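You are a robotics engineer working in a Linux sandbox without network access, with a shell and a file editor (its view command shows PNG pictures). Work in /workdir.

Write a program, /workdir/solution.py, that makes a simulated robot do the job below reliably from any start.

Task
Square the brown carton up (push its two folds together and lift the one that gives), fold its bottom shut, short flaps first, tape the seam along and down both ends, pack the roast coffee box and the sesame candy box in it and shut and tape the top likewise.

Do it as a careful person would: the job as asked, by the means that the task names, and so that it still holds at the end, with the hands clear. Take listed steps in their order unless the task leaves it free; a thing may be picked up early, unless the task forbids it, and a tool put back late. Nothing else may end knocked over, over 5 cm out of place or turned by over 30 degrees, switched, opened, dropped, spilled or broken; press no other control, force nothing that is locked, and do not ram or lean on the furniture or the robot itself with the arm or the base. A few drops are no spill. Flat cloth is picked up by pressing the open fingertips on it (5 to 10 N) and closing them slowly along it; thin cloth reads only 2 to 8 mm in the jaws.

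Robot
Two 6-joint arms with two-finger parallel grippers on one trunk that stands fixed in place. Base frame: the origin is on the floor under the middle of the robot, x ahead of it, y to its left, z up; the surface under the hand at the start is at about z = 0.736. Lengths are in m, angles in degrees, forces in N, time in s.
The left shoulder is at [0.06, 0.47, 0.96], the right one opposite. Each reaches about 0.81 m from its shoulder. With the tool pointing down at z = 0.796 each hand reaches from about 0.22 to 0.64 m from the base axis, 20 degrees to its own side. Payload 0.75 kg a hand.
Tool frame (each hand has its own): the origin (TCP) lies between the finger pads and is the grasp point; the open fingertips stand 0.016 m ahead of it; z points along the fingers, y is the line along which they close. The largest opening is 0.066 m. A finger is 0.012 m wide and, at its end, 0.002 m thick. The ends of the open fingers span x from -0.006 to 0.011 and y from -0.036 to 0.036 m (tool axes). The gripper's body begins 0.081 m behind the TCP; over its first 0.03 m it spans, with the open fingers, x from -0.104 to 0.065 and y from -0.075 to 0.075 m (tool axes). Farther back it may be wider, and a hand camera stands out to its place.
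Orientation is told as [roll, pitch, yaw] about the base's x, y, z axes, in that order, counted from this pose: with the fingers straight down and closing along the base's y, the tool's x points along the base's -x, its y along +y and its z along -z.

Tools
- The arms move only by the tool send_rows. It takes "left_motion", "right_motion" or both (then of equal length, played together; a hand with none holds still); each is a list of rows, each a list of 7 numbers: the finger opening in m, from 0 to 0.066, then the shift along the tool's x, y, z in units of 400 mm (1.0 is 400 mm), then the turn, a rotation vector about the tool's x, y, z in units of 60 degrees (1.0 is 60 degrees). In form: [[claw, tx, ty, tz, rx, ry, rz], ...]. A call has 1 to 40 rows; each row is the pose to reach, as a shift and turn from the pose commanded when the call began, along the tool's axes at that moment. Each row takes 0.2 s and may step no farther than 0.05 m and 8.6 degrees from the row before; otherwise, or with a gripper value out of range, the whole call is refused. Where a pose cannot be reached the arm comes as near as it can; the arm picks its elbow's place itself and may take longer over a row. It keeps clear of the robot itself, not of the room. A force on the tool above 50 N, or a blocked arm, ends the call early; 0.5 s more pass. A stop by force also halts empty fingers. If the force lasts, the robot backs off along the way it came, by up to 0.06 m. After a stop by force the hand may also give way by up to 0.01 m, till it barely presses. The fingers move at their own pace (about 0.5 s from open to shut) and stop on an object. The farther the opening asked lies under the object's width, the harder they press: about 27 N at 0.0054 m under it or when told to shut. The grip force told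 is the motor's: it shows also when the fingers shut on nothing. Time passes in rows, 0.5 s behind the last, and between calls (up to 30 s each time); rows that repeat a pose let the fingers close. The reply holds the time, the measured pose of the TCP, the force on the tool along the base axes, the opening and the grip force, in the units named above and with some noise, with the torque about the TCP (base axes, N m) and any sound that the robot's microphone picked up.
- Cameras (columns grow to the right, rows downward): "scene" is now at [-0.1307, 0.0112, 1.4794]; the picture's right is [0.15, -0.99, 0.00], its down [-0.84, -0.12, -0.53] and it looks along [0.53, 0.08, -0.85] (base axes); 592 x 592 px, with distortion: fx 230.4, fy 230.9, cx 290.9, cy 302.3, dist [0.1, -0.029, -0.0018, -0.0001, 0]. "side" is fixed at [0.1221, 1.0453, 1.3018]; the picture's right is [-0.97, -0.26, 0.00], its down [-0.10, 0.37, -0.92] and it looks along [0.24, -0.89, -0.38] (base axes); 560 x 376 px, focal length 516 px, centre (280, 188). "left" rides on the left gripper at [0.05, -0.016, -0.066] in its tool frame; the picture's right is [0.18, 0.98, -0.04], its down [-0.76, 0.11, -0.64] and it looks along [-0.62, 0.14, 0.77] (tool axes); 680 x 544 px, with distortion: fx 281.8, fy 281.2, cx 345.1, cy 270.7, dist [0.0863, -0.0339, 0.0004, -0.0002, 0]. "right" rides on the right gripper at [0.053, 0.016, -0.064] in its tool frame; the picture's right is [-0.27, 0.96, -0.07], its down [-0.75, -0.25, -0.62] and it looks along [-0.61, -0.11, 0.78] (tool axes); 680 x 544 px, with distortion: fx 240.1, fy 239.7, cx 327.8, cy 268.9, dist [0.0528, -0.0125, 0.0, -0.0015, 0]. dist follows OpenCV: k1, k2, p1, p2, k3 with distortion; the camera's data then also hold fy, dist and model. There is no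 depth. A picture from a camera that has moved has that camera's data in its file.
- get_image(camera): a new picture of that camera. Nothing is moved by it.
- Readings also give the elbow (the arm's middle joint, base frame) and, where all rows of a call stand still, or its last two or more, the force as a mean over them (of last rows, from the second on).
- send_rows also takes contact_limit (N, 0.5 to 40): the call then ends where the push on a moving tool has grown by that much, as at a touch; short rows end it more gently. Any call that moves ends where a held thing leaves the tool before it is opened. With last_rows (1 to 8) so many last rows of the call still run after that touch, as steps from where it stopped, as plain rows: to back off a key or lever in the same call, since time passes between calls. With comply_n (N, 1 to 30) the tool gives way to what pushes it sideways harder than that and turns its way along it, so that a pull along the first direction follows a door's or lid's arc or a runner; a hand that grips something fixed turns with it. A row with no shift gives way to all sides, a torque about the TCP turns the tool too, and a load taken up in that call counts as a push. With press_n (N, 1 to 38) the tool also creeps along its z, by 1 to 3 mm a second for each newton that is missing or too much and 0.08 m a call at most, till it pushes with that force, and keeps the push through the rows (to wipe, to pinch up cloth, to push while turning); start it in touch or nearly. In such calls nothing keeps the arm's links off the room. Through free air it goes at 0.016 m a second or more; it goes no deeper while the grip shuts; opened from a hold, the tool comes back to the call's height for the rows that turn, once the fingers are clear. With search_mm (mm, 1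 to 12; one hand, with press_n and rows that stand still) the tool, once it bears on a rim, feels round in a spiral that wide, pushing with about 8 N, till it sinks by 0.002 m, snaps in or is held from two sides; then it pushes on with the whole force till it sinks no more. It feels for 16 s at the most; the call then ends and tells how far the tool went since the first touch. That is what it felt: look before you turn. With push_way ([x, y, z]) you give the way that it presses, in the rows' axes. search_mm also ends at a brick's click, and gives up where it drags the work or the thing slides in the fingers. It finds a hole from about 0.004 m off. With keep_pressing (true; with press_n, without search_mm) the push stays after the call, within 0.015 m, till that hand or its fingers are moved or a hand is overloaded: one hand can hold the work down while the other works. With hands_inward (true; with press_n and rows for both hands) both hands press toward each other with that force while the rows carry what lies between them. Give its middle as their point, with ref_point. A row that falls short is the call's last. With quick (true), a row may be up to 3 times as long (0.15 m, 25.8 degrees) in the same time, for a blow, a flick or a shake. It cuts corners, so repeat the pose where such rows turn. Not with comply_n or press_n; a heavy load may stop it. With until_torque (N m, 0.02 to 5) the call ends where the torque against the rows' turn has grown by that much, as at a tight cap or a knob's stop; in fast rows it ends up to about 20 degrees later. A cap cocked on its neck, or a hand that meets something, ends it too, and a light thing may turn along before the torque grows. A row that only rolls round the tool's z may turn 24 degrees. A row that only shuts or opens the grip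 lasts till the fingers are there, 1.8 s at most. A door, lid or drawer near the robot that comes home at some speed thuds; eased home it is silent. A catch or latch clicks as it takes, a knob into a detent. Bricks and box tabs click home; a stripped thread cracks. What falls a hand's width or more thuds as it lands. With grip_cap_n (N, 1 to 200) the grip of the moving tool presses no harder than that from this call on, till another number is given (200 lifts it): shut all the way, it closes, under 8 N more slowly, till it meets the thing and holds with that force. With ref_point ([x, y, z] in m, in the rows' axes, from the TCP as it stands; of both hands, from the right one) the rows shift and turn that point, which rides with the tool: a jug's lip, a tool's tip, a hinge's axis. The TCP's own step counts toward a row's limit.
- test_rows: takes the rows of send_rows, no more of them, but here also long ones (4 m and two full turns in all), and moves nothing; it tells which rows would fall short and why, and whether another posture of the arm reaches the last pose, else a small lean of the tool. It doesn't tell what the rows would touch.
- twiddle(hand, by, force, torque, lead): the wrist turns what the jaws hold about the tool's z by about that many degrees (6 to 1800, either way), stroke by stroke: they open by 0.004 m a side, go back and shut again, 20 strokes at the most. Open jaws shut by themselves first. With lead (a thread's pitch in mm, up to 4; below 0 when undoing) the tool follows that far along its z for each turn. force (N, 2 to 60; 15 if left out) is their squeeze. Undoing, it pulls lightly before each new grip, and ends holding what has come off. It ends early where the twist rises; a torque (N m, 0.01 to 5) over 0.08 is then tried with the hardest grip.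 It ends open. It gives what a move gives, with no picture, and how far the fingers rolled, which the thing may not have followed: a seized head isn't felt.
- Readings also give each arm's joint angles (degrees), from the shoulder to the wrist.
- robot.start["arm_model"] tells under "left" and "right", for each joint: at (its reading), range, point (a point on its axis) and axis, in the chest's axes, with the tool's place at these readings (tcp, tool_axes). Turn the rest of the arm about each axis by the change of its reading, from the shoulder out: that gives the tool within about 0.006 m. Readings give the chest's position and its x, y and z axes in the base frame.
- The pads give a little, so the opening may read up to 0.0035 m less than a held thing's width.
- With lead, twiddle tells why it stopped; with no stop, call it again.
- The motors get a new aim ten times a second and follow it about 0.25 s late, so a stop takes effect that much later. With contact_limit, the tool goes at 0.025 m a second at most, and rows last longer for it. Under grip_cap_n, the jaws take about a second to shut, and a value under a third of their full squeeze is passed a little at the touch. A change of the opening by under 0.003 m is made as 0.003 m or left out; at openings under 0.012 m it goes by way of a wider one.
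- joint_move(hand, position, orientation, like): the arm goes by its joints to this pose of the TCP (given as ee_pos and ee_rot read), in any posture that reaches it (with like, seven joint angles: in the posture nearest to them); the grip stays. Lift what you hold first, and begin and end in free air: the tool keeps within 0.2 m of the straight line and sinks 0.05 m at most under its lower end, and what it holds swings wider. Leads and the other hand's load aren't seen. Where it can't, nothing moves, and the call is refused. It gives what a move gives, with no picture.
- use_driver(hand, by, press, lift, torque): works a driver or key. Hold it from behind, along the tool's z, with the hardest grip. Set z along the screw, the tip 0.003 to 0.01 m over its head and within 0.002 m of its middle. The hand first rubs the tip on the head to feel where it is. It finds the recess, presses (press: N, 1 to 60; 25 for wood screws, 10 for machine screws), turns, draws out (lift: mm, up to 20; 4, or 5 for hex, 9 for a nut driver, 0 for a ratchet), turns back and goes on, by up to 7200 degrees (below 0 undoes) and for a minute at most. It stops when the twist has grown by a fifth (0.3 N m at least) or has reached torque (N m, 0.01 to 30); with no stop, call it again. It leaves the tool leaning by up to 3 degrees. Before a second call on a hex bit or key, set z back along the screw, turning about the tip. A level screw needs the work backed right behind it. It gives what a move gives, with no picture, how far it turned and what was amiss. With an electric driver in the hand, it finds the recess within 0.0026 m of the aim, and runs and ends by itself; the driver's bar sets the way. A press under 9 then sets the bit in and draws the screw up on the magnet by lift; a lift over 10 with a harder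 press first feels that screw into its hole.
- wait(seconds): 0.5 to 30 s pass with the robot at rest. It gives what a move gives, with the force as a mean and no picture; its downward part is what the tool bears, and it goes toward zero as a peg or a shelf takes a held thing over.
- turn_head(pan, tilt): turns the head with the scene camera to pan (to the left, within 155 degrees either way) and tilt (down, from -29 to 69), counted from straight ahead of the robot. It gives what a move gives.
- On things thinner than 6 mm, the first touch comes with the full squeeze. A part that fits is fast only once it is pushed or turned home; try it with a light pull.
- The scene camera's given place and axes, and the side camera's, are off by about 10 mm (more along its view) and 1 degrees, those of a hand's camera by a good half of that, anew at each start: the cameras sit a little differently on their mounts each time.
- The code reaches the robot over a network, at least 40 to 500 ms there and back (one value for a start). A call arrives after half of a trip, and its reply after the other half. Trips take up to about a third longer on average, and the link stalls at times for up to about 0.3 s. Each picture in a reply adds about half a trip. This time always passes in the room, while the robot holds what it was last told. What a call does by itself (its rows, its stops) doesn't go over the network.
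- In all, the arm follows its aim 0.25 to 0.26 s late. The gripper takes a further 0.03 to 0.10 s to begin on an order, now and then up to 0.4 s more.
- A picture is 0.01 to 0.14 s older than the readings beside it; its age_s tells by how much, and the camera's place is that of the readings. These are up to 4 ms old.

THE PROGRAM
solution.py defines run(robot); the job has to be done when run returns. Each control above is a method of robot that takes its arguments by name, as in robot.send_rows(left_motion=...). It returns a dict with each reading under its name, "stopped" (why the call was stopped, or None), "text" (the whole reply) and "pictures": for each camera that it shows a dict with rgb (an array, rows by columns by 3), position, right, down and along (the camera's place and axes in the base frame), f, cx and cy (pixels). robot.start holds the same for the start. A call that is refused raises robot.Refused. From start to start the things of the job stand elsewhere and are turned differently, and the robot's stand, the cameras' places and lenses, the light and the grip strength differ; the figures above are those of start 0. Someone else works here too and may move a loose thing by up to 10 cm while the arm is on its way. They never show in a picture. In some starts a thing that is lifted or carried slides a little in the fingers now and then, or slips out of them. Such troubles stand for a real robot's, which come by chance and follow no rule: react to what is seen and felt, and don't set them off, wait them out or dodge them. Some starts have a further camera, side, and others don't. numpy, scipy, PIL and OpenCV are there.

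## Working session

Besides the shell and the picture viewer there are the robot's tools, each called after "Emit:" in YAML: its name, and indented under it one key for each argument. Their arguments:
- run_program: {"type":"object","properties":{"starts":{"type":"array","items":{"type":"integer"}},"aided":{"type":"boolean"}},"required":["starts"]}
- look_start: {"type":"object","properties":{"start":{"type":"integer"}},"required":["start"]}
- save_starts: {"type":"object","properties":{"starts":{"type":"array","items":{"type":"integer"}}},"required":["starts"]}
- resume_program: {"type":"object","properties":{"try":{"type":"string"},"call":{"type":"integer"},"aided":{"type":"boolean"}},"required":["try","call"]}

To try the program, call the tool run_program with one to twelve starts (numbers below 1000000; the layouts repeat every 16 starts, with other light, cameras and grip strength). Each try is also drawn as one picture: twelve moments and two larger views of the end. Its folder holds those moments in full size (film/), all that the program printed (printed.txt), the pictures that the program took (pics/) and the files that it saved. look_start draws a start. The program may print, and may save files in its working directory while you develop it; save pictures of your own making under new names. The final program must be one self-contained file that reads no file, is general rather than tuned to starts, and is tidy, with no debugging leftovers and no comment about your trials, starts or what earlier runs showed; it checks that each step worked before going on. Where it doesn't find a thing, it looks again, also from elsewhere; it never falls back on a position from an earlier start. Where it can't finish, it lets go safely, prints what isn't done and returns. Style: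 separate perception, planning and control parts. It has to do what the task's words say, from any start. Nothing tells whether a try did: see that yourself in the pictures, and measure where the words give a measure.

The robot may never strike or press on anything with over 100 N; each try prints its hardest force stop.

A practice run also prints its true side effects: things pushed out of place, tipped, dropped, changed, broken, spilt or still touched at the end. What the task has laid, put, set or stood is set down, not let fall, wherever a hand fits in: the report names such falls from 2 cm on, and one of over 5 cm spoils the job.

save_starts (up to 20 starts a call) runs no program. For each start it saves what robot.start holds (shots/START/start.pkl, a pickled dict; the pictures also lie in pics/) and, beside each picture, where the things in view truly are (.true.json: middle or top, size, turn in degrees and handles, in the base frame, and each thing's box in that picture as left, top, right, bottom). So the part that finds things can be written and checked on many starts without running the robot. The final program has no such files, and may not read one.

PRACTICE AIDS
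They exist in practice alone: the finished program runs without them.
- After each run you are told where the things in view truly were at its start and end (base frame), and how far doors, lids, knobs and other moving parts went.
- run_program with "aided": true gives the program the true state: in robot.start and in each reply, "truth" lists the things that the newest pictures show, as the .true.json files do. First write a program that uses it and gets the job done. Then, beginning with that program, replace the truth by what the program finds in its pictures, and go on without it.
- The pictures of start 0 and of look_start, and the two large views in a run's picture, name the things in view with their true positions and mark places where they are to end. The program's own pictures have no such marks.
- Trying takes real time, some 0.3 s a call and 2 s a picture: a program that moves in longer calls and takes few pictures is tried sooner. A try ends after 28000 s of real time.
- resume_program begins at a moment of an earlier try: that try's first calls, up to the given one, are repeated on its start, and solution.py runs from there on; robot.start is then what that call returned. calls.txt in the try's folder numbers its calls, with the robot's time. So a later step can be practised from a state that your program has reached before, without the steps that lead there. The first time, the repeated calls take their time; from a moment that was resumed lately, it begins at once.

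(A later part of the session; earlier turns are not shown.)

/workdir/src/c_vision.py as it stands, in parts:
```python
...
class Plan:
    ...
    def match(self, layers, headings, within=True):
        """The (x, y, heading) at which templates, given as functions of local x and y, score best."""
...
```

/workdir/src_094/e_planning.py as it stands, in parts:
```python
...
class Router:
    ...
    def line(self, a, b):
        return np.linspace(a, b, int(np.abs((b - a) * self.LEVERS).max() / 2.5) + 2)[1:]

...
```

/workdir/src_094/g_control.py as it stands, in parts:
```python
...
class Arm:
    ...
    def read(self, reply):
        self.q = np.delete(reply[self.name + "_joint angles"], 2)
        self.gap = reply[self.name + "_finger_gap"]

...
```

```bash
cd /workdir && cat src/e_planning.py; sed -n '1,44p;75,400p' src/f_poses.py; awk 'length>120' src/*.py | wc -l;  awk 'length>130' src/*.py | wc -l; awk 'length>140' src/*.py | wc -l
```

```text
# ----------------------------------------------------------------------------
# Planning: ways for the arms
# ----------------------------------------------------------------------------

OPEN, ROW_TIME = 0.066, 0.2
PARKED = np.array([-15.0, -15.0, 95.0, 0.0, 90.0, 0.0])


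def padded(items, length):
    return items + items[-1:] * (length - len(items))


def steps_between(a, b, stride, turn):
    return max(1, int(np.ceil(max(norm((b - a)[:3, 3]) / stride, norm(rotation_between(a, b)) / turn) - 1e-6)))


def rows_between(model, start, end):
    """Into how many rows a straight line between joint angles has to be cut."""
    count = int(np.abs(end - start).max() / 14) + 1
    while True:
        tools = [model.tool(q) for q in np.linspace(start, end, count + 1)]
        if all(steps_between(a, b, 0.045, 8.2) == 1 for a, b in zip(tools, tools[1:])):
            return count
        count += 1 + count // 8


def follow(model, q, poses, counts=None):
    """The joint angles, from q on, along straight lines through the poses; None if they are out of reach."""
    path = []
    for leg, (a, b) in enumerate(zip(poses, poses[1:])):
        count = counts[leg] if counts else steps_between(a, b, 0.03, 10)
        for step in range(1, count + 1):
            q = model.solve(blend(a, b, step / count), q)
            if q is None:
                return None
            path.append(q)
    return path


def best_path(model, poses, near):
    """The joint angles through the poses that keep best off the joints' ends; None if there are none."""
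    paths = [follow(model, q, poses[:1] + poses) for q in model.postures(poses[0])]
    return max(filter(None, paths), default=None,
               key=lambda path: min(25, *map(model.margin, path)) - 0.03 * np.abs(path[0] - near).max())


def cuboid_distances(points, cuboids):
    """Each point's signed distance from the nearest of some cuboids."""
    vertices = np.array(cuboids)
    edges = vertices[:, [4, 2, 1]] - vertices[:, :1]
    beyond = np.abs(np.einsum("pcj,cij->pci", points[:, None] - vertices.mean(axis=1), unit(edges))) - norm(edges) / 2
    return (norm(beyond.clip(min=0)) + beyond.max(axis=2).clip(max=0)).min(axis=1)


def sphere_distances(points, spheres):
    return (norm(points[:, None] - spheres[:, :3]) - spheres[:, 3]).min(axis=1)


def elbow_room(model, q):
    """How far the hand keeps from its own upper arm and from the column that the arm stands on."""
    spheres = arm_spheres(model.links(q), OPEN)
    hand, column = spheres[:HAND_SPHERES], [(*model.shoulder - depth * Z, 0.075) for depth in (0, 0.06, 0.12)]
    return (sphere_distances(hand[:, :3], np.r_[spheres[-4:], column]) - hand[:, 3]).min()


def filling_spheres(cuboids, tool):
    """Spheres, in the tool's frame, that stand for cuboids."""
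    spheres = []
    for vertices in cuboids:
        edges = vertices[[4, 2, 1]] - vertices[0]
        counts = np.ceil(norm(edges) / 0.05).astype(int)
        shares = (np.array(list(np.ndindex(*counts))) + 0.5) / counts
        spheres += [np.r_[point, norm(norm(edges) / counts) / 2.4] for point in apply(inverse(tool), vertices[0] + shares @ edges)]
    return np.array(spheres)


class Room:
    """What stands still: the bench, foreign things on it, the robot's deck and whatever is beside the robot."""

    STEEP, TALL, DEPTH, HALF_WIDTH = 0.1, 0.28, 0.77, 0.82
    DECK = cuboid((-0.3, -0.62, 0.7), (DECK_EDGE, 0.62, DECK_TOP))

    def __init__(self, bench, inside, clear):
        self.bench, self.inside, self.clear = bench, inside, clear

    def clearances(self, spheres, cuboids=(), others=None):
        """How far each sphere is from the room, from the cuboids and from other spheres."""
        points, height = spheres[:, :3], spheres[:, 2] - self.bench
        foreign = Plan.at(self.clear, points[:, :2].clip(Plan.GRID[:, 0, 0], Plan.GRID[:, -2, -2]))
        distances = [height, self.DEPTH - points[:, 0], self.HALF_WIDTH - np.abs(points[:, 1]),
                     np.maximum(foreign + 0.5 * (height - self.STEEP).clip(min=0), height - self.TALL),
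                     cuboid_distances(points, [self.DECK, *cuboids])]
        if others is not None:
            distances.append(sphere_distances(points, others))
        return np.min(distances, axis=0) - spheres[:, 3]


class Router:
    """Finds ways between two sets of joint angles; near either end a way may be as tight as that end is."""

    LEVERS = np.array([1, 1, 1, 0.5, 0.5, 0.35])
    LOW, HIGH = np.array([(-60, -60, 15, -172, -100, -172), (110, 65, 165, 172, 120, 172)])
    MARGIN = 0.035

    def __init__(self, spheres_at, clearances, allowed, start, goal):
        self.spheres_at, self.clearances, self.allowed = spheres_at, clearances, allowed
        self.start, self.goal = start, goal
        self.ends = [(spheres[:, :3], clearances(spheres)) for spheres in map(spheres_at, (start, goal))]

    def free(self, q):
        spheres = self.spheres_at(q)
        needed = np.min([gaps + 0.15 * norm(spheres[:, :3] - points) for points, gaps in self.ends], axis=0)
        return self.allowed(q) and np.all(self.clearances(spheres) > np.minimum(needed - 0.004, self.MARGIN))

    def line(self, a, b):
        return np.linspace(a, b, int(np.abs((b - a) * self.LEVERS).max() / 2.5) + 2)[1:]

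    def grow(self, tree, target):
        """Adds a branch that goes from the nearest one as far as it can toward the target."""
        branch = tree[np.argmin(norm((np.array([branch[-1] for branch in tree]) - target) * self.LEVERS))]
        reached = list(takewhile(self.free, self.line(branch[-1], target)))
        if reached:
            branch = branch + reached[-1:]
            tree.append(branch)
        return branch

    def shortened(self, route):
        points = route[:1] + [q for a, b in zip(route, route[1:]) for q in np.linspace(a, b, 4)[1:]]
        short, here = [], 0
        while here < len(points) - 1:
            here = next((there for there in range(len(points) - 1, here + 1, -1)
                         if all(map(self.free, self.line(points[here], points[there])))), here + 1)
            short.append(points[here])
        return short

    def route(self):
        """The joint angles to pass, the goal's last; None if there is no way."""
        if all(map(self.free, self.line(self.start, self.goal))):
            return [self.goal]
        random, trees = np.random.default_rng(0), ([[self.start]], [[self.goal]])
        for count, scale in enumerate(np.linspace(0.5, 1.5, 2500)):
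            between = self.start + random.beta(0.5, 0.5) * (self.goal - self.start)
            target = between + scale * random.normal((0, -18, -8, 0, 0, 0), (15, 12, 15, 20, 20, 20))
            way = -1 if count % 2 else 1
            one, other = trees[::way]
            branch = self.grow(one, target.clip(self.LOW, self.HIGH))
            outward, homeward = (branch, self.grow(other, branch[-1]))[::way]
            if np.allclose(outward[-1], homeward[-1]):
                return self.shortened(outward + homeward[-2::-1])
        return None


def facing(model, eye, target, up):
    """The tool pose that puts the hand's camera at eye, with the target in the clear above the fingers."""
    return frame(eye, target - eye, x=up) @ inverse(frame(model.mount[:3, 3], (-0.3, 0, 1), x=X))


def viewpoints(model, target, distances, is_free, count):
    """Joint angles, chosen at random, from which the hand's camera sees the target."""
    random, found = np.random.default_rng(0), []
    homeward = atan2(*(model.shoulder - target)[1::-1])
    for _ in range(60 * count):
        eye = apply(shift(*target) @ turn_z(random.uniform(0, 360)) @ turn_y(random.uniform(5, 58)), Z * random.uniform(*distances))
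        up = turn_z(homeward + random.uniform(-110, 110))[:3, 0] - 0.3 * Z
        found += [q for q in model.postures(facing(model, eye, target, up))
                  if model.margin(q) > 8 and q[2] > 25 and abs(q[3]) < 115 and abs(q[4]) > 8
                  and elbow_room(model, q) > 0.04 and is_free(q)]
        if len(found) >= count:
            break
    return found


def telling_views(model, candidates, target, count):
    """The views that tell most about where the fingertips are when they work at the bench's middle."""
    def slopes(quantity):
        errors = np.diag(Calibration.ARM) / 100
        return np.array([quantity(model.corrected(np.eye(4), e[:6], e[6:])) - quantity(model) for e in errors]) * 100

    def image(camera):
        local = apply(inverse(camera), target + cuboid((-0.12, -0.12, 0), (0.12, 0.12, 0))[::2])
        return (local[:, :2] / local[:, 2:]).ravel() / 0.003

    side = np.sign(model.shoulder[1])
    working = [model.nearest(frame((0.37, 0, 0.85), z, x=-X), PARKED) for z in ((0, -side, -2), (1, -side, -2), (0, -side, 0))]
    tips = slopes(lambda m: np.concatenate([m.tool(q)[:3, 3] for q in working]))
    gains = [(lambda s: s @ s.T)(slopes(lambda m: image(m.camera(q)))) for q in candidates]
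    known, chosen = np.eye(len(Calibration.ARM)), []
    for _ in range(min(count, len(candidates))):
        best = min(set(range(len(gains))) - set(chosen), key=lambda i: np.trace(tips.T @ np.linalg.solve(known + gains[i], tips)))
        known, chosen = known + gains[best], chosen + [best]
    tour = [PARKED]
    while chosen:
        chosen.sort(key=lambda i: np.abs(candidates[i] - tour[-1]).sum())
        tour.append(candidates[chosen.pop(0)])
    return tour[1:]


# ----------------------------------------------------------------------------
# Planning: where the hands go. On the standing carton x points to its far end, y to its left
# ----------------------------------------------------------------------------

TIP = 0.016
WORK_HEADING = -25.0
TAIL = 0.043
LEAST_MERIT = -11
GUN_GRIP = frame(GUN_HOLD, (sin(42), 0, -cos(42)), x=X)
GUN_SLIDING_GRIPS = [frame(GUN_HOLD + (along, 0, 0.006), (sin(lean), 0, -cos(lean)), x=way * X)
                     for along, lean in ((-0.012, 0), (-0.012, 25), (-0.07, 0), (-0.09, -20), (-0.07, 40)) for way in (-1, 1)]
PACKING_GRIPS = [(-0.01, 7, 0)]
SHIFTING_GRIPS = list(product((0, -0.025, 0.025), (0, 15, 30, 45, 55), (0, -8, 8)))


def raised(matrix, height):
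    return shift(z=height) @ matrix


def backed(tool, distance):
    return tool @ shift(z=-distance)


def fingertips(position, z, x):
    return frame(position, z, x=x) @ shift(-0.0025, 0, -TIP)


def flat_middle(base):
    return base @ shift(WIDTH / 2)


def flat_edge(base, side, along):
    """A place on the flat carton's outline, with y pointing outward; side is that way's angle from the right fold."""
    reach = HALF_TUBE if side % 180 else (LENGTH + WIDTH) / 2
    return flat_middle(base) @ turn_z(side - 90) @ shift(along, reach, 0.003 if side else 0.008)


def at_edge(edge, way, along, outward, out=0.0):
    """Shut fingertips beside an edge, just over the bench; the hand leans so far along the edge and away from it."""
    return leaning(edge, (0, out + 0.003, 0.001 + 0.007 * sin(along)), way * along, outward, x=way * X)


def on_far_flap(rim, angle, radius):
    inward, up = on_flap(angle, radius, 0.003)
    return leaning(rim, (0.112 - inward, -0.005, up - CARD), min(26, angle / 2 + 5), -18) @ shift(y=OPEN / 2)


def on_short_flaps(rim):
    """The open right hand holds the near flap down with one fingertip and the far one with the other finger's side."""
    return leaning(rim, (-0.048, -0.016, -0.008), 24, -14) @ shift(y=-OPEN / 2)


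def by_corner(rim, angle, lag=0, gap=CARD):
    """The left hand's hold on the left flap's near corner; opened, it can roll back on its outer fingertip."""
    face = rim @ shift(y=SIDE - CARD / 2) @ turn_x(angle) @ shift(-0.1, CARD / 2, 0.057)
    return face @ turn_x(-lag) @ frame((0, -gap / 2, 0.01), (sin(50), 0, -cos(50)), x=-X)


def by_edge(rim, side, angle):
    """The hold on the free edge of a long flap for the hand on that side."""
    hinge, lean = rim @ shift(-side * 0.04, side * (SIDE - CARD / 2)) @ turn_x(side * angle), 24 if side > 0 else -6
    return hinge @ frame((0, 0, 0.06), (sin(lean), 0, -cos(lean)), x=-X)


def on_right_flap(rim, angle, radius=0.058):
    inward, up = on_flap(angle, radius, 0.003)
    return leaning(rim, (0.005, inward - 0.077, up), 8, -np.clip(90 - angle, 38, 72), x=-X)


def on_left_flap(rim, height):
    return leaning(rim, (-0.078, 0.026, height + 0.005), -30, 24, x=-X)


def astride_seam(rim, height):
    return leaning(rim, (-0.06, 0, height + 0.005), -35, 0, x=-X)


def beside_seam(rim, height):
    return leaning(rim, (-0.02, 0.06, height), -30, 38, x=-X)


def rolling(rim, along, height, tilt):
    """The gun's pose with its roller at a point over the seam; its handle tilts toward the near end."""
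    return rim @ frame((along, 0, height), -Y, x=sin(tilt) * X - cos(tilt) * Z) @ shift(*-ROLLER)


def clamping(foot, side, turn, height, out=0.0):
    """Fingertips on the long walls: the left pair turns the carton about the right ones."""
    if side < 0:
        return foot @ frame((0, -SIDE - out, height - 0.003), Y, x=-Z) @ turn_y(28) @ shift(0.003, 0, -TIP)
    return foot @ shift(z=height) @ turn_y(turn) @ frame((0, SIDE + out, 0), -Y, x=-X) @ shift(-0.001, 0, -TIP)


def box_grip(size, along, tilt, lean):
    """The tool's pose on a box, across its width; it tilts toward the box's x axis."""
    return shift(along, 0, size[2] - 0.008) @ turn_x(lean) @ frame((0, 0, 0), (-sin(tilt), 0, -cos(tilt)), x=X)


def low_spheres(model, tool):
    """The room that an arm takes up while its hand works close over the bench."""
    return arm_spheres(model.links(model.nearest(tool, PARKED)), 0.0)


class Places:
    """Where the carton is worked on: within easy reach of both hands, well on the bench and clear of the gun."""

    def __init__(self, room, right_model, gun):
        def grazing(base):
            spheres = low_spheres(right_model, at_right_fold(base, 2, 0.015))
            return max(0, (spheres[:, 3] + 0.015 - cuboid_distances(spheres[:, :3], gun_bulk(gun))).max())

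        x = 0.385 if Plan.at(room.inside, (0.385, -0.04))[0] > 0.09 else 0.398
        self.opening = min((placed((x + 0.017, y, room.bench, -100)) for y in (0.04, 0.055, 0.07, 0.085)), key=grazing)
        self.squaring, self.sealing, self.turned, self.packing = (
            placed((x, y, room.bench, WORK_HEADING)) for y in (-0.02, -0.06, -0.01, 0.06))
        self.turning = placed((x + 0.016, -0.015, room.bench, -14))


def gun_places(model, base, grip, margin):
    """Poses close to that of the lying gun at which a grip keeps clear of the deck and of the joints' ends; the closest come first."""
    for turn in (0, 5, -5, 10, -10, 16, -16, 24, -24):
        place = base @ about_hold(turn_z(turn))
        lack = DECK_EDGE + 0.018 - apply(place, GUN_HOLD - 0.177 * X)[0]
        place = shift(lack + 0.015 if lack > 0 else 0) @ place
        path = best_path(model, [raised(place @ grip, 0.1), place @ grip], PARKED)
        if path and min(map(model.margin, path)) > margin:
            yield place


def gun_stroke(model, clearances, start, goal):
    """How a hand slides the lying gun by its handle, all or part of its way: (grip, the gun's pose after it), or None."""
    for share, grip in product((1, 0.6, 0.3), GUN_SLIDING_GRIPS):
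        first, last = start @ grip, blend(start @ grip, goal @ grip, share)
        path = best_path(model, [raised(first, 0.1), first, last, raised(last, 0.08)], PARKED)
        if path and all(model.margin(q) > 4 and q[2] > 22 and elbow_room(model, q) > 0 and
                        clearances(arm_spheres(model.links(q), OPEN)[FINGER_SPHERES:]).min() > 0 for q in path):
            return grip, last @ inverse(grip)
    return None


def on_gun(model, base, height):
    """Shut fingertips over the lying gun's hub, the hand leaning toward its shoulder."""
    hub = apply(base, ROLL + (-0.02, 0, TAPE_WIDTH / 2))
    return leaning(placed((*hub, atan2(*(model.shoulder - hub)[1::-1]))), (0, 0, height + 0.005), 36, 0, x=X)


def edge_stance(model, room, things, edges):
    """The best stance, as (merit, the arguments of at_edge), in which a hand can go along with an edge."""
    best = (-np.inf, None)
    for stance in product((1, -1), (0, 20, 38), (25, 42, 5, -12)):
        merit = -0.05 * abs(stance[2] - 25) - 0.03 * stance[1]
        tools = [at_edge(edge, *stance, out=0.008) for edge in edges]
        path = merit > best[0] and best_path(model, [raised(tools[0], 0.07), *tools, raised(tools[-1], 0.05)], PARKED)
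        if path and all(q[2] > 25 and abs(q[4]) > 12 and model.margin(q) > 6 for q in path):
            spheres = np.array([arm_spheres(model.links(q), 0.0) for q in path])
            fingers, rest = (part.reshape(-1, 4) for part in np.split(spheres, [FINGER_SPHERES], axis=1))
            gap = min(room.clearances(rest, things).min(), Plan.at(room.clear, fingers).min(),
                      Plan.at(room.inside, edges[0][:3, 3])[0] - 0.01,
                      (cuboid_distances(fingers[:, :3], things) - fingers[:, 3]).min())
            best = max(best, (merit + 400 * min(gap - 0.008, 0), stance), key=lambda pair: pair[0])
    return best


def flat_way(start, way, turn):
    """The flat carton's poses as it is shifted and turned about its middle."""
    return [shift(*way * min(1, 1.5 * share)) @ flat_middle(start) @ turn_z(turn * share) @ shift(-WIDTH / 2)
            for share in np.linspace(0, 1, 4)]


def sliding_plan(models, room, things, start, goal):
    """How the hands slide the flat carton between them, all or part of its way: (edges, stance) for each."""
    way, turn = (flat_middle(goal) - flat_middle(start))[:3, 3], wrap(heading(goal) - heading(start))
    sides = sorted((0, 90, 180, 270), key=lambda side: -sin(heading(start) + side + turn / 4))[:2]
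    best, plan = LEAST_MERIT, None
    for (shifted, turned), side, along in product(((1, 1), (1, 0.5), (0.5, 0.25)), sides, (0, -0.04, 0.04, -0.07, 0.07)):
        if best > -2 - 4 * (1 - turned):
            break
        bases = flat_way(start, way * shifted, turn * turned)
        ways = [[flat_edge(base, side + flip, along * cos(flip)) for base in bases] for flip in (0, 180)]
        merits, stances = zip(*(edge_stance(model, room, things, edges) for model, edges in zip(models.values(), ways)))
        if min(merits) - 4 * (1 - turned) > best:
            best, plan = min(merits) - 4 * (1 - turned), dict(zip(models, zip(ways, stances)))
    return plan


def pushing_plan(models, room, things, start, goal):
    """How one hand pushes the flat carton a little nearer to its goal."""
    way = (flat_middle(goal) - flat_middle(start))[:3, 3]
    outward = {side: flat_edge(start, side, 0)[:3, 1] for side in (0, 90, 180, 270)}
    for side, (hand, model) in product(sorted(outward, key=lambda side: outward[side] @ way)[:2], models.items()):
        push = outward[side] * np.clip(outward[side] @ way, -0.08, -0.02)
        edges = [flat_edge(base, side, 0) for base in flat_way(start, push, 0)]
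        merit, stance = edge_stance(model, room, things, edges)
        if merit > LEAST_MERIT:
            return {hand: (edges, stance)}
    return None


def parking_places(room, left_model, places, box, others):
    """Poses for a box, beside the work places and pointing at the left shoulder; the roomiest come first."""
    low_hands = at_left_fold(places.opening, 0.03), clamping(places.turning, 1, 180, 0.08, 0.03)
    busy, scored = np.vstack([low_spheres(left_model, tool) for tool in low_hands]), []
    carton = Carton(raised(places.packing, HALF_SHUT), lower=90).shape()
    for x, y in np.mgrid[0.29:0.62:0.015, 0.27:0.56:0.015].reshape(2, -1).T:
        base = placed((x, y, room.bench, atan2(left_model.shoulder[1] - y, left_model.shoulder[0] - x)))
        solids = replace(box, base=base).shape()
        rim = apply(base, [(along, across, 0.02) for along in (-0.065, 0, 0.065) for across in (-0.03, 0.03)])
        gaps = [Plan.at(room.inside, rim).min() + 0.015, Plan.at(room.clear, rim).min() - 0.04,
                (cuboid_distances(busy[:, :3], solids) - busy[:, 3]).min(),
                cuboid_distances(rim, others).min() - 0.03, cuboid_distances(rim, carton).min() - 0.06]
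        stretch = max(0, norm(base[:2, 3] - left_model.shoulder[:2]) - 0.54)
        scored.append((min(*gaps, 0.035) - 0.01 * x - 0.3 * stretch, base))
    return [base for score, base in sorted(scored, key=lambda item: -item[0]) if score > 0]


def relay_places(room, left_model, box, others):
    """Poses for a box, between the arms, at which the left hand can take it."""
    for x, y, turn in product(np.arange(0.32, 0.52, 0.04), np.arange(0.16, -0.05, -0.04), (0, -30, 30, -60, 60, 90)):
        base = placed((x, y, room.bench, turn + atan2(left_model.shoulder[1] - y, left_model.shoulder[0] - x)))
        rim = apply(base, [(along, across, 0.005) for along in (-0.065, 0, 0.065) for across in (-0.03, 0.03)])
        if min(Plan.at(room.inside, rim).min(), Plan.at(room.clear, rim).min(), cuboid_distances(rim, others).min()) > 0.015:
            if box_grasps(left_model, replace(box, base=base), lambda spheres: room.clearances(spheres, others), PACKING_GRIPS):
                yield from (base, base @ turn_z(180))


def box_grasps(model, box, clearances, grips):
    """Ways to take a box, as (merit, the box with its x axis toward the hand's tilt, grip); the best come first."""
    grasps = []
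    for turn, (along, tilt, lean) in product((0, 180), grips):
        turned, grip = replace(box, base=box.base @ turn_z(turn)), box_grip(box.size, along, tilt, lean)
        tool = turned.base @ grip
        path = best_path(model, [backed(tool, 0.09), tool, raised(tool, 0.04)], PARKED)
        if path and min(q[2] for q in path) > 22:
            gap = min(clearances(arm_spheres(model.links(q), OPEN)).min() for q in path)
            merit = 600 * min(gap, 0.012) - 0.1 * abs(tilt - 15) - abs(lean) - 100 * abs(along) - 0.03 * abs(path[-1][5])
            if gap > -0.008:
                grasps.append((merit, turned, grip))
    return sorted(grasps, key=lambda grasp: -grasp[0])
51
17
2
```

```bash
cd /workdir && cp -r src /tmp/src_before && cat > dev/wrap.py <<'E'
import glob,ast,io,tokenize,re
W=120
def split(line,prefix_stack):
    # candidates: (cost, position, indent)
    stack=list(prefix_stack); out=[]; q=None; i=0
    while i<len(line):
        c=line[i]
        if q:
            if c==q: q=None
        elif c in '"\'': q=c
        elif c in '([{': stack.append(i+1)
        elif c in ')]}': stack.pop()
        elif stack and c==' ' and line[:i].strip():
            rest=line[i+1:]
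            kind=0 if re.match(r'(for|if) ',rest) and not re.match(r'if .* else ',rest) else 1 if line[i-1]==',' else 2 if re.match(r'(and|or|&) ',rest) else None
            if kind is not None and i<=W and stack[-1]+len(rest)<=W and not re.search(r'(for|lambda) [\w, ()]*,$',line[:i]):
                out.append((len(stack)*100+kind*30-i*.1,i,stack[-1]))
        i+=1
    return min(out) if out else None,stack
for f in sorted(glob.glob('/workdir/src/[a-z]_*.py')):
    s=open(f).read(); L=[]; stack=[]
    for n,l in enumerate(s.split('\n'),1):
        if l.strip().startswith(('"""','#')):
            if len(l)>W: print('MANUAL',f[13:],n,l)
            L.append(l); continue
        b,st=split(l,stack)
        if len(l)>W:
            if b and (not st and not stack): L+=[l[:b[1]],' '*b[2]+l[b[1]+1:]]; print(L[-2]); print(L[-1])
            else: print('MANUAL',f[13:],n,l); L.append(l)
        else: L.append(l)
        stack=st
    t='\n'.join(L); assert ast.dump(ast.parse(t))==ast.dump(ast.parse(s)); open(f,'w').write(t)
E
python3 dev/wrap.py
```

```text
        self.mount = inverse(read_pose(start[hand + "_ee_pos"],
                                       start[hand + "_ee_rot"])) @ told_camera(start["pictures"][hand])
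MANUAL b_shapes.py 69         walls = ((-LENGTH / 2 * X, self.corner - 90, WIDTH / 2, SHORT_HINGE), (LENGTH / 2 * X, self.corner + 90, WIDTH / 2, SHORT_HINGE),
MANUAL b_shapes.py 145             for out, z, radius in ((0.001, 0.010, 0.007), (0.005, -0.005, 0.013), (0.011, -0.025, 0.022), (0.016, -0.05, 0.029))]
        raw = cv2.undistort(np.asarray(picture["rgb"], np.float32), lens,
                            np.array(picture.get("dist", np.zeros(5)), float))
    x, y = np.meshgrid(WIDTH - LENGTH / 2 + np.arange(-0.016, 0.0161, 0.001),
                       np.r_[-0.115:-0.06:0.004, 0.06:0.115:0.004])
MANUAL c_vision.py 275     readings = [fit(views, lambda values: flat_shape(placed(values)), (x - WIDTH / 2 * cos(a), y - WIDTH / 2 * sin(a), bench, a),
MANUAL c_vision.py 285     """How well the views bear out an opened carton that is sought close to a guess at first, then farther off; and that carton."""
MANUAL c_vision.py 299         start = max((np.r_[x, y, 0, 0, 0, turn, np.zeros(5)] for x, y, turn in product(steps, steps, range(-60, 61, 20))),
    best = max((fit(views, shape, start, (0.02, 0.02, 0, 5), 4)
                for start in starts), key=lambda result: result.good * result.points)
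        result = max(result, fit(views, shape, start, (0.008, 0.001, 0.004, 1, 6, 1), 4),
                     key=lambda result: result.support)
MANUAL c_vision.py 354     """The share of these points on the carton's middle plane, as far as they show, that are warmer than the card beside them."""
    warmth, shown = (np.array([sample(image, row) for row in rows])
                     for image in (view.warmth, view.warm.astype(np.uint8)))
            return [edge.misfit(view, solids, self.camera(name, q)) for (name, q, view), edge in zip(shots, edges)
                    if edge]
MANUAL d_calibration.py 45             self.adopt(least_squares(lambda state: np.r_[soften(np.concatenate(misfits(state)), scale) * scale / 2, state],
        return np.array([(np.abs(misfit) < 1.3).sum() / max(edge.in_view, 1)
                         for misfit, edge in zip(misfits(self.state), edges)])
        spheres += [np.r_[point, norm(norm(edges) / counts) / 2.4]
                    for point in apply(inverse(tool), vertices[0] + shares @ edges)]
        eye = apply(shift(*target) @ turn_z(random.uniform(0, 360)) @ turn_y(random.uniform(5, 58)),
                    Z * random.uniform(*distances))
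    working = [model.nearest(frame((0.37, 0, 0.85), z, x=-X), PARKED)
               for z in ((0, -side, -2), (1, -side, -2), (0, -side, 0))]
        best = min(set(range(len(gains))) - set(chosen),
                   key=lambda i: np.trace(tips.T @ np.linalg.solve(known + gains[i], tips)))
MANUAL f_poses.py 13                      for along, lean in ((-0.012, 0), (-0.012, 25), (-0.07, 0), (-0.09, -20), (-0.07, 40)) for way in (-1, 1)]
MANUAL f_poses.py 152     """Poses close to that of the lying gun at which a grip keeps clear of the deck and of the joints' ends; the closest come first."""
MANUAL f_poses.py 163     """How a hand slides the lying gun by its handle, all or part of its way: (grip, the gun's pose after it), or None."""
    for (shifted, turned), side, along in product(((1, 1), (1, 0.5), (0.5, 0.25)), sides,
                                                  (0, -0.04, 0.04, -0.07, 0.07)):
        if min(Plan.at(room.inside, rim).min(), Plan.at(room.clear, rim).min(),
               cuboid_distances(rim, others).min()) > 0.015:
            if box_grasps(left_model, replace(box, base=base), lambda spheres: room.clearances(spheres, others),
                          PACKING_GRIPS):
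            merit = 600 * min(gap,
                              0.012) - 0.1 * abs(tilt - 15) - abs(lean) - 100 * abs(along) - 0.03 * abs(path[-1][5])
        wrench = np.r_[weight - push,
                       np.cross(axes @ self.cargo.middle, weight) - np.cross(axes @ self.cargo.nose, push)]
MANUAL h_job.py 52         """Views in which to seek a thing: as the arms stand, then with the idle ones out of the way, then from their hands."""
                for q in self.viewpoints(arm, np.array([0.42, share * arm.model.shoulder[1], self.room.bench]), 0.33,
                                         1):
        return viewpoints(arm.model, target, (nearest, 0.38),
                          lambda q: self.room.clearances(arm.spheres(q), cuboids).min() > 0.06, count)
        carton = find_carton(self.views_of("carton", *arms), (guess, *or_else), spread,
                             self.room.bench if resting else None)
MANUAL h_job.py 101         """Finds the bench's extent, and what shows of the gun and the boxes, in a view in which the flat carton is known."""
        name = max(self.astray, key=lambda name: max((grasp[0] for grasp in self.grasps(self.left, name,
                                                                                        SHIFTING_GRIPS)), default=-99))
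MANUAL h_job.py 237             return path and all(min(elbow_room(arm.model, q), *self.room.clearances(arm_spheres(arm.model.links(q), OPEN))) > 0.005
MANUAL h_job.py 271             return [arm.to(raised(at_edge(edges[stage], *stance, out), height + offset), push=-force * edges[stage][:3, 1])
MANUAL h_job.py 307         """Pushes the two folds together and lifts the right one. It only gives if the fingertip is level with its hinge."""
MANUAL h_job.py 372         self.rig.steer(left.to(at_left_fold(base, 0.02, 0.02), at_left_fold(base, 0.012, 0.006), at_left_fold(base, 0.002, 0.004)),
            if self.see_carton(goal, STANDING_SPREAD, or_else=[Carton.lying(self.places.opening, 45)]).middle[2,
                                                                                                              2] > 0.9:
        rig.move(right.to(shift(*0.04 * outward + 0.01 * Z) @ right.aim, shift(*0.13 * outward + 0.1 * Z) @ right.aim),
                 speed=0.08)
            cartons = [Carton(raised(self.places.squaring, HALF_TUBE + lift) @ turn_z(turn), corner)
                       for turn, corner, lift in stages]
            return lambda carton: [by_edge(carton.rim, side, carton.upper[2 + (side > 0)]),
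                                   by_edge(goal.rim, side, angle)]
        rig.steer(left.to(*(on_near_flap(rim, angle, 0.055 - angle / 9000)
                            for angle in (10, 30, 50, 70, 86, 99))), again=1)
        rig.steer(right.to(*(on_far_flap(rim, angle, 0.055 - angle / 12000)
                             for angle in (10, 30, 50, 70, 90, 100))), left.to())
        rig.move(right.to(raised(right.aim, 0.04), shift(*-0.04 * rim[:3, 1]) @ backed(raised(right.aim, 0.04), 0.08),
                          grip=0.04), speed=0.08)
            rig.move(left.to(blend(on_left_flap(rim, 0.012), astride_seam(rim, 0.012), share), grip=share * OPEN),
                     speed=0.05)
        rig.move(right.to(tool(-0.15, 0.01 - TAIL, tilt), shift(*-0.04 * rim[:3, 1]) @ tool(-0.16, 0.04, tilt), push=0),
                 speed=0.05)
        require(close_to(raised(self.see_carton(self.carton, SHUT_SPREAD).middle, -HALF_TUBE), foot, 0.015, 6),
                "the carton was moved")
        rig.move(*(arm.to(way(side)[-1], clamping(goal, side, 180, 0.086), push=-10 * side * goal[:3, 1])
                   for arm, side in hands), speed=0.03)
        rig.move(*(arm.to(clamping(goal, side, 180, 0.09, 0.02), clamping(goal, side, 180, 0.15, 0.04))
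                   for arm, side in hands), speed=0.06)
MANUAL h_job.py 785         """Sets a box crosswise in the carton, beside what is in it; far from the middle it leans, for the hand to fit in."""
            return self.put_box(arm, [box.base,
                                      *parking_places(self.room, self.left.model, self.places, box, self.things())])
```

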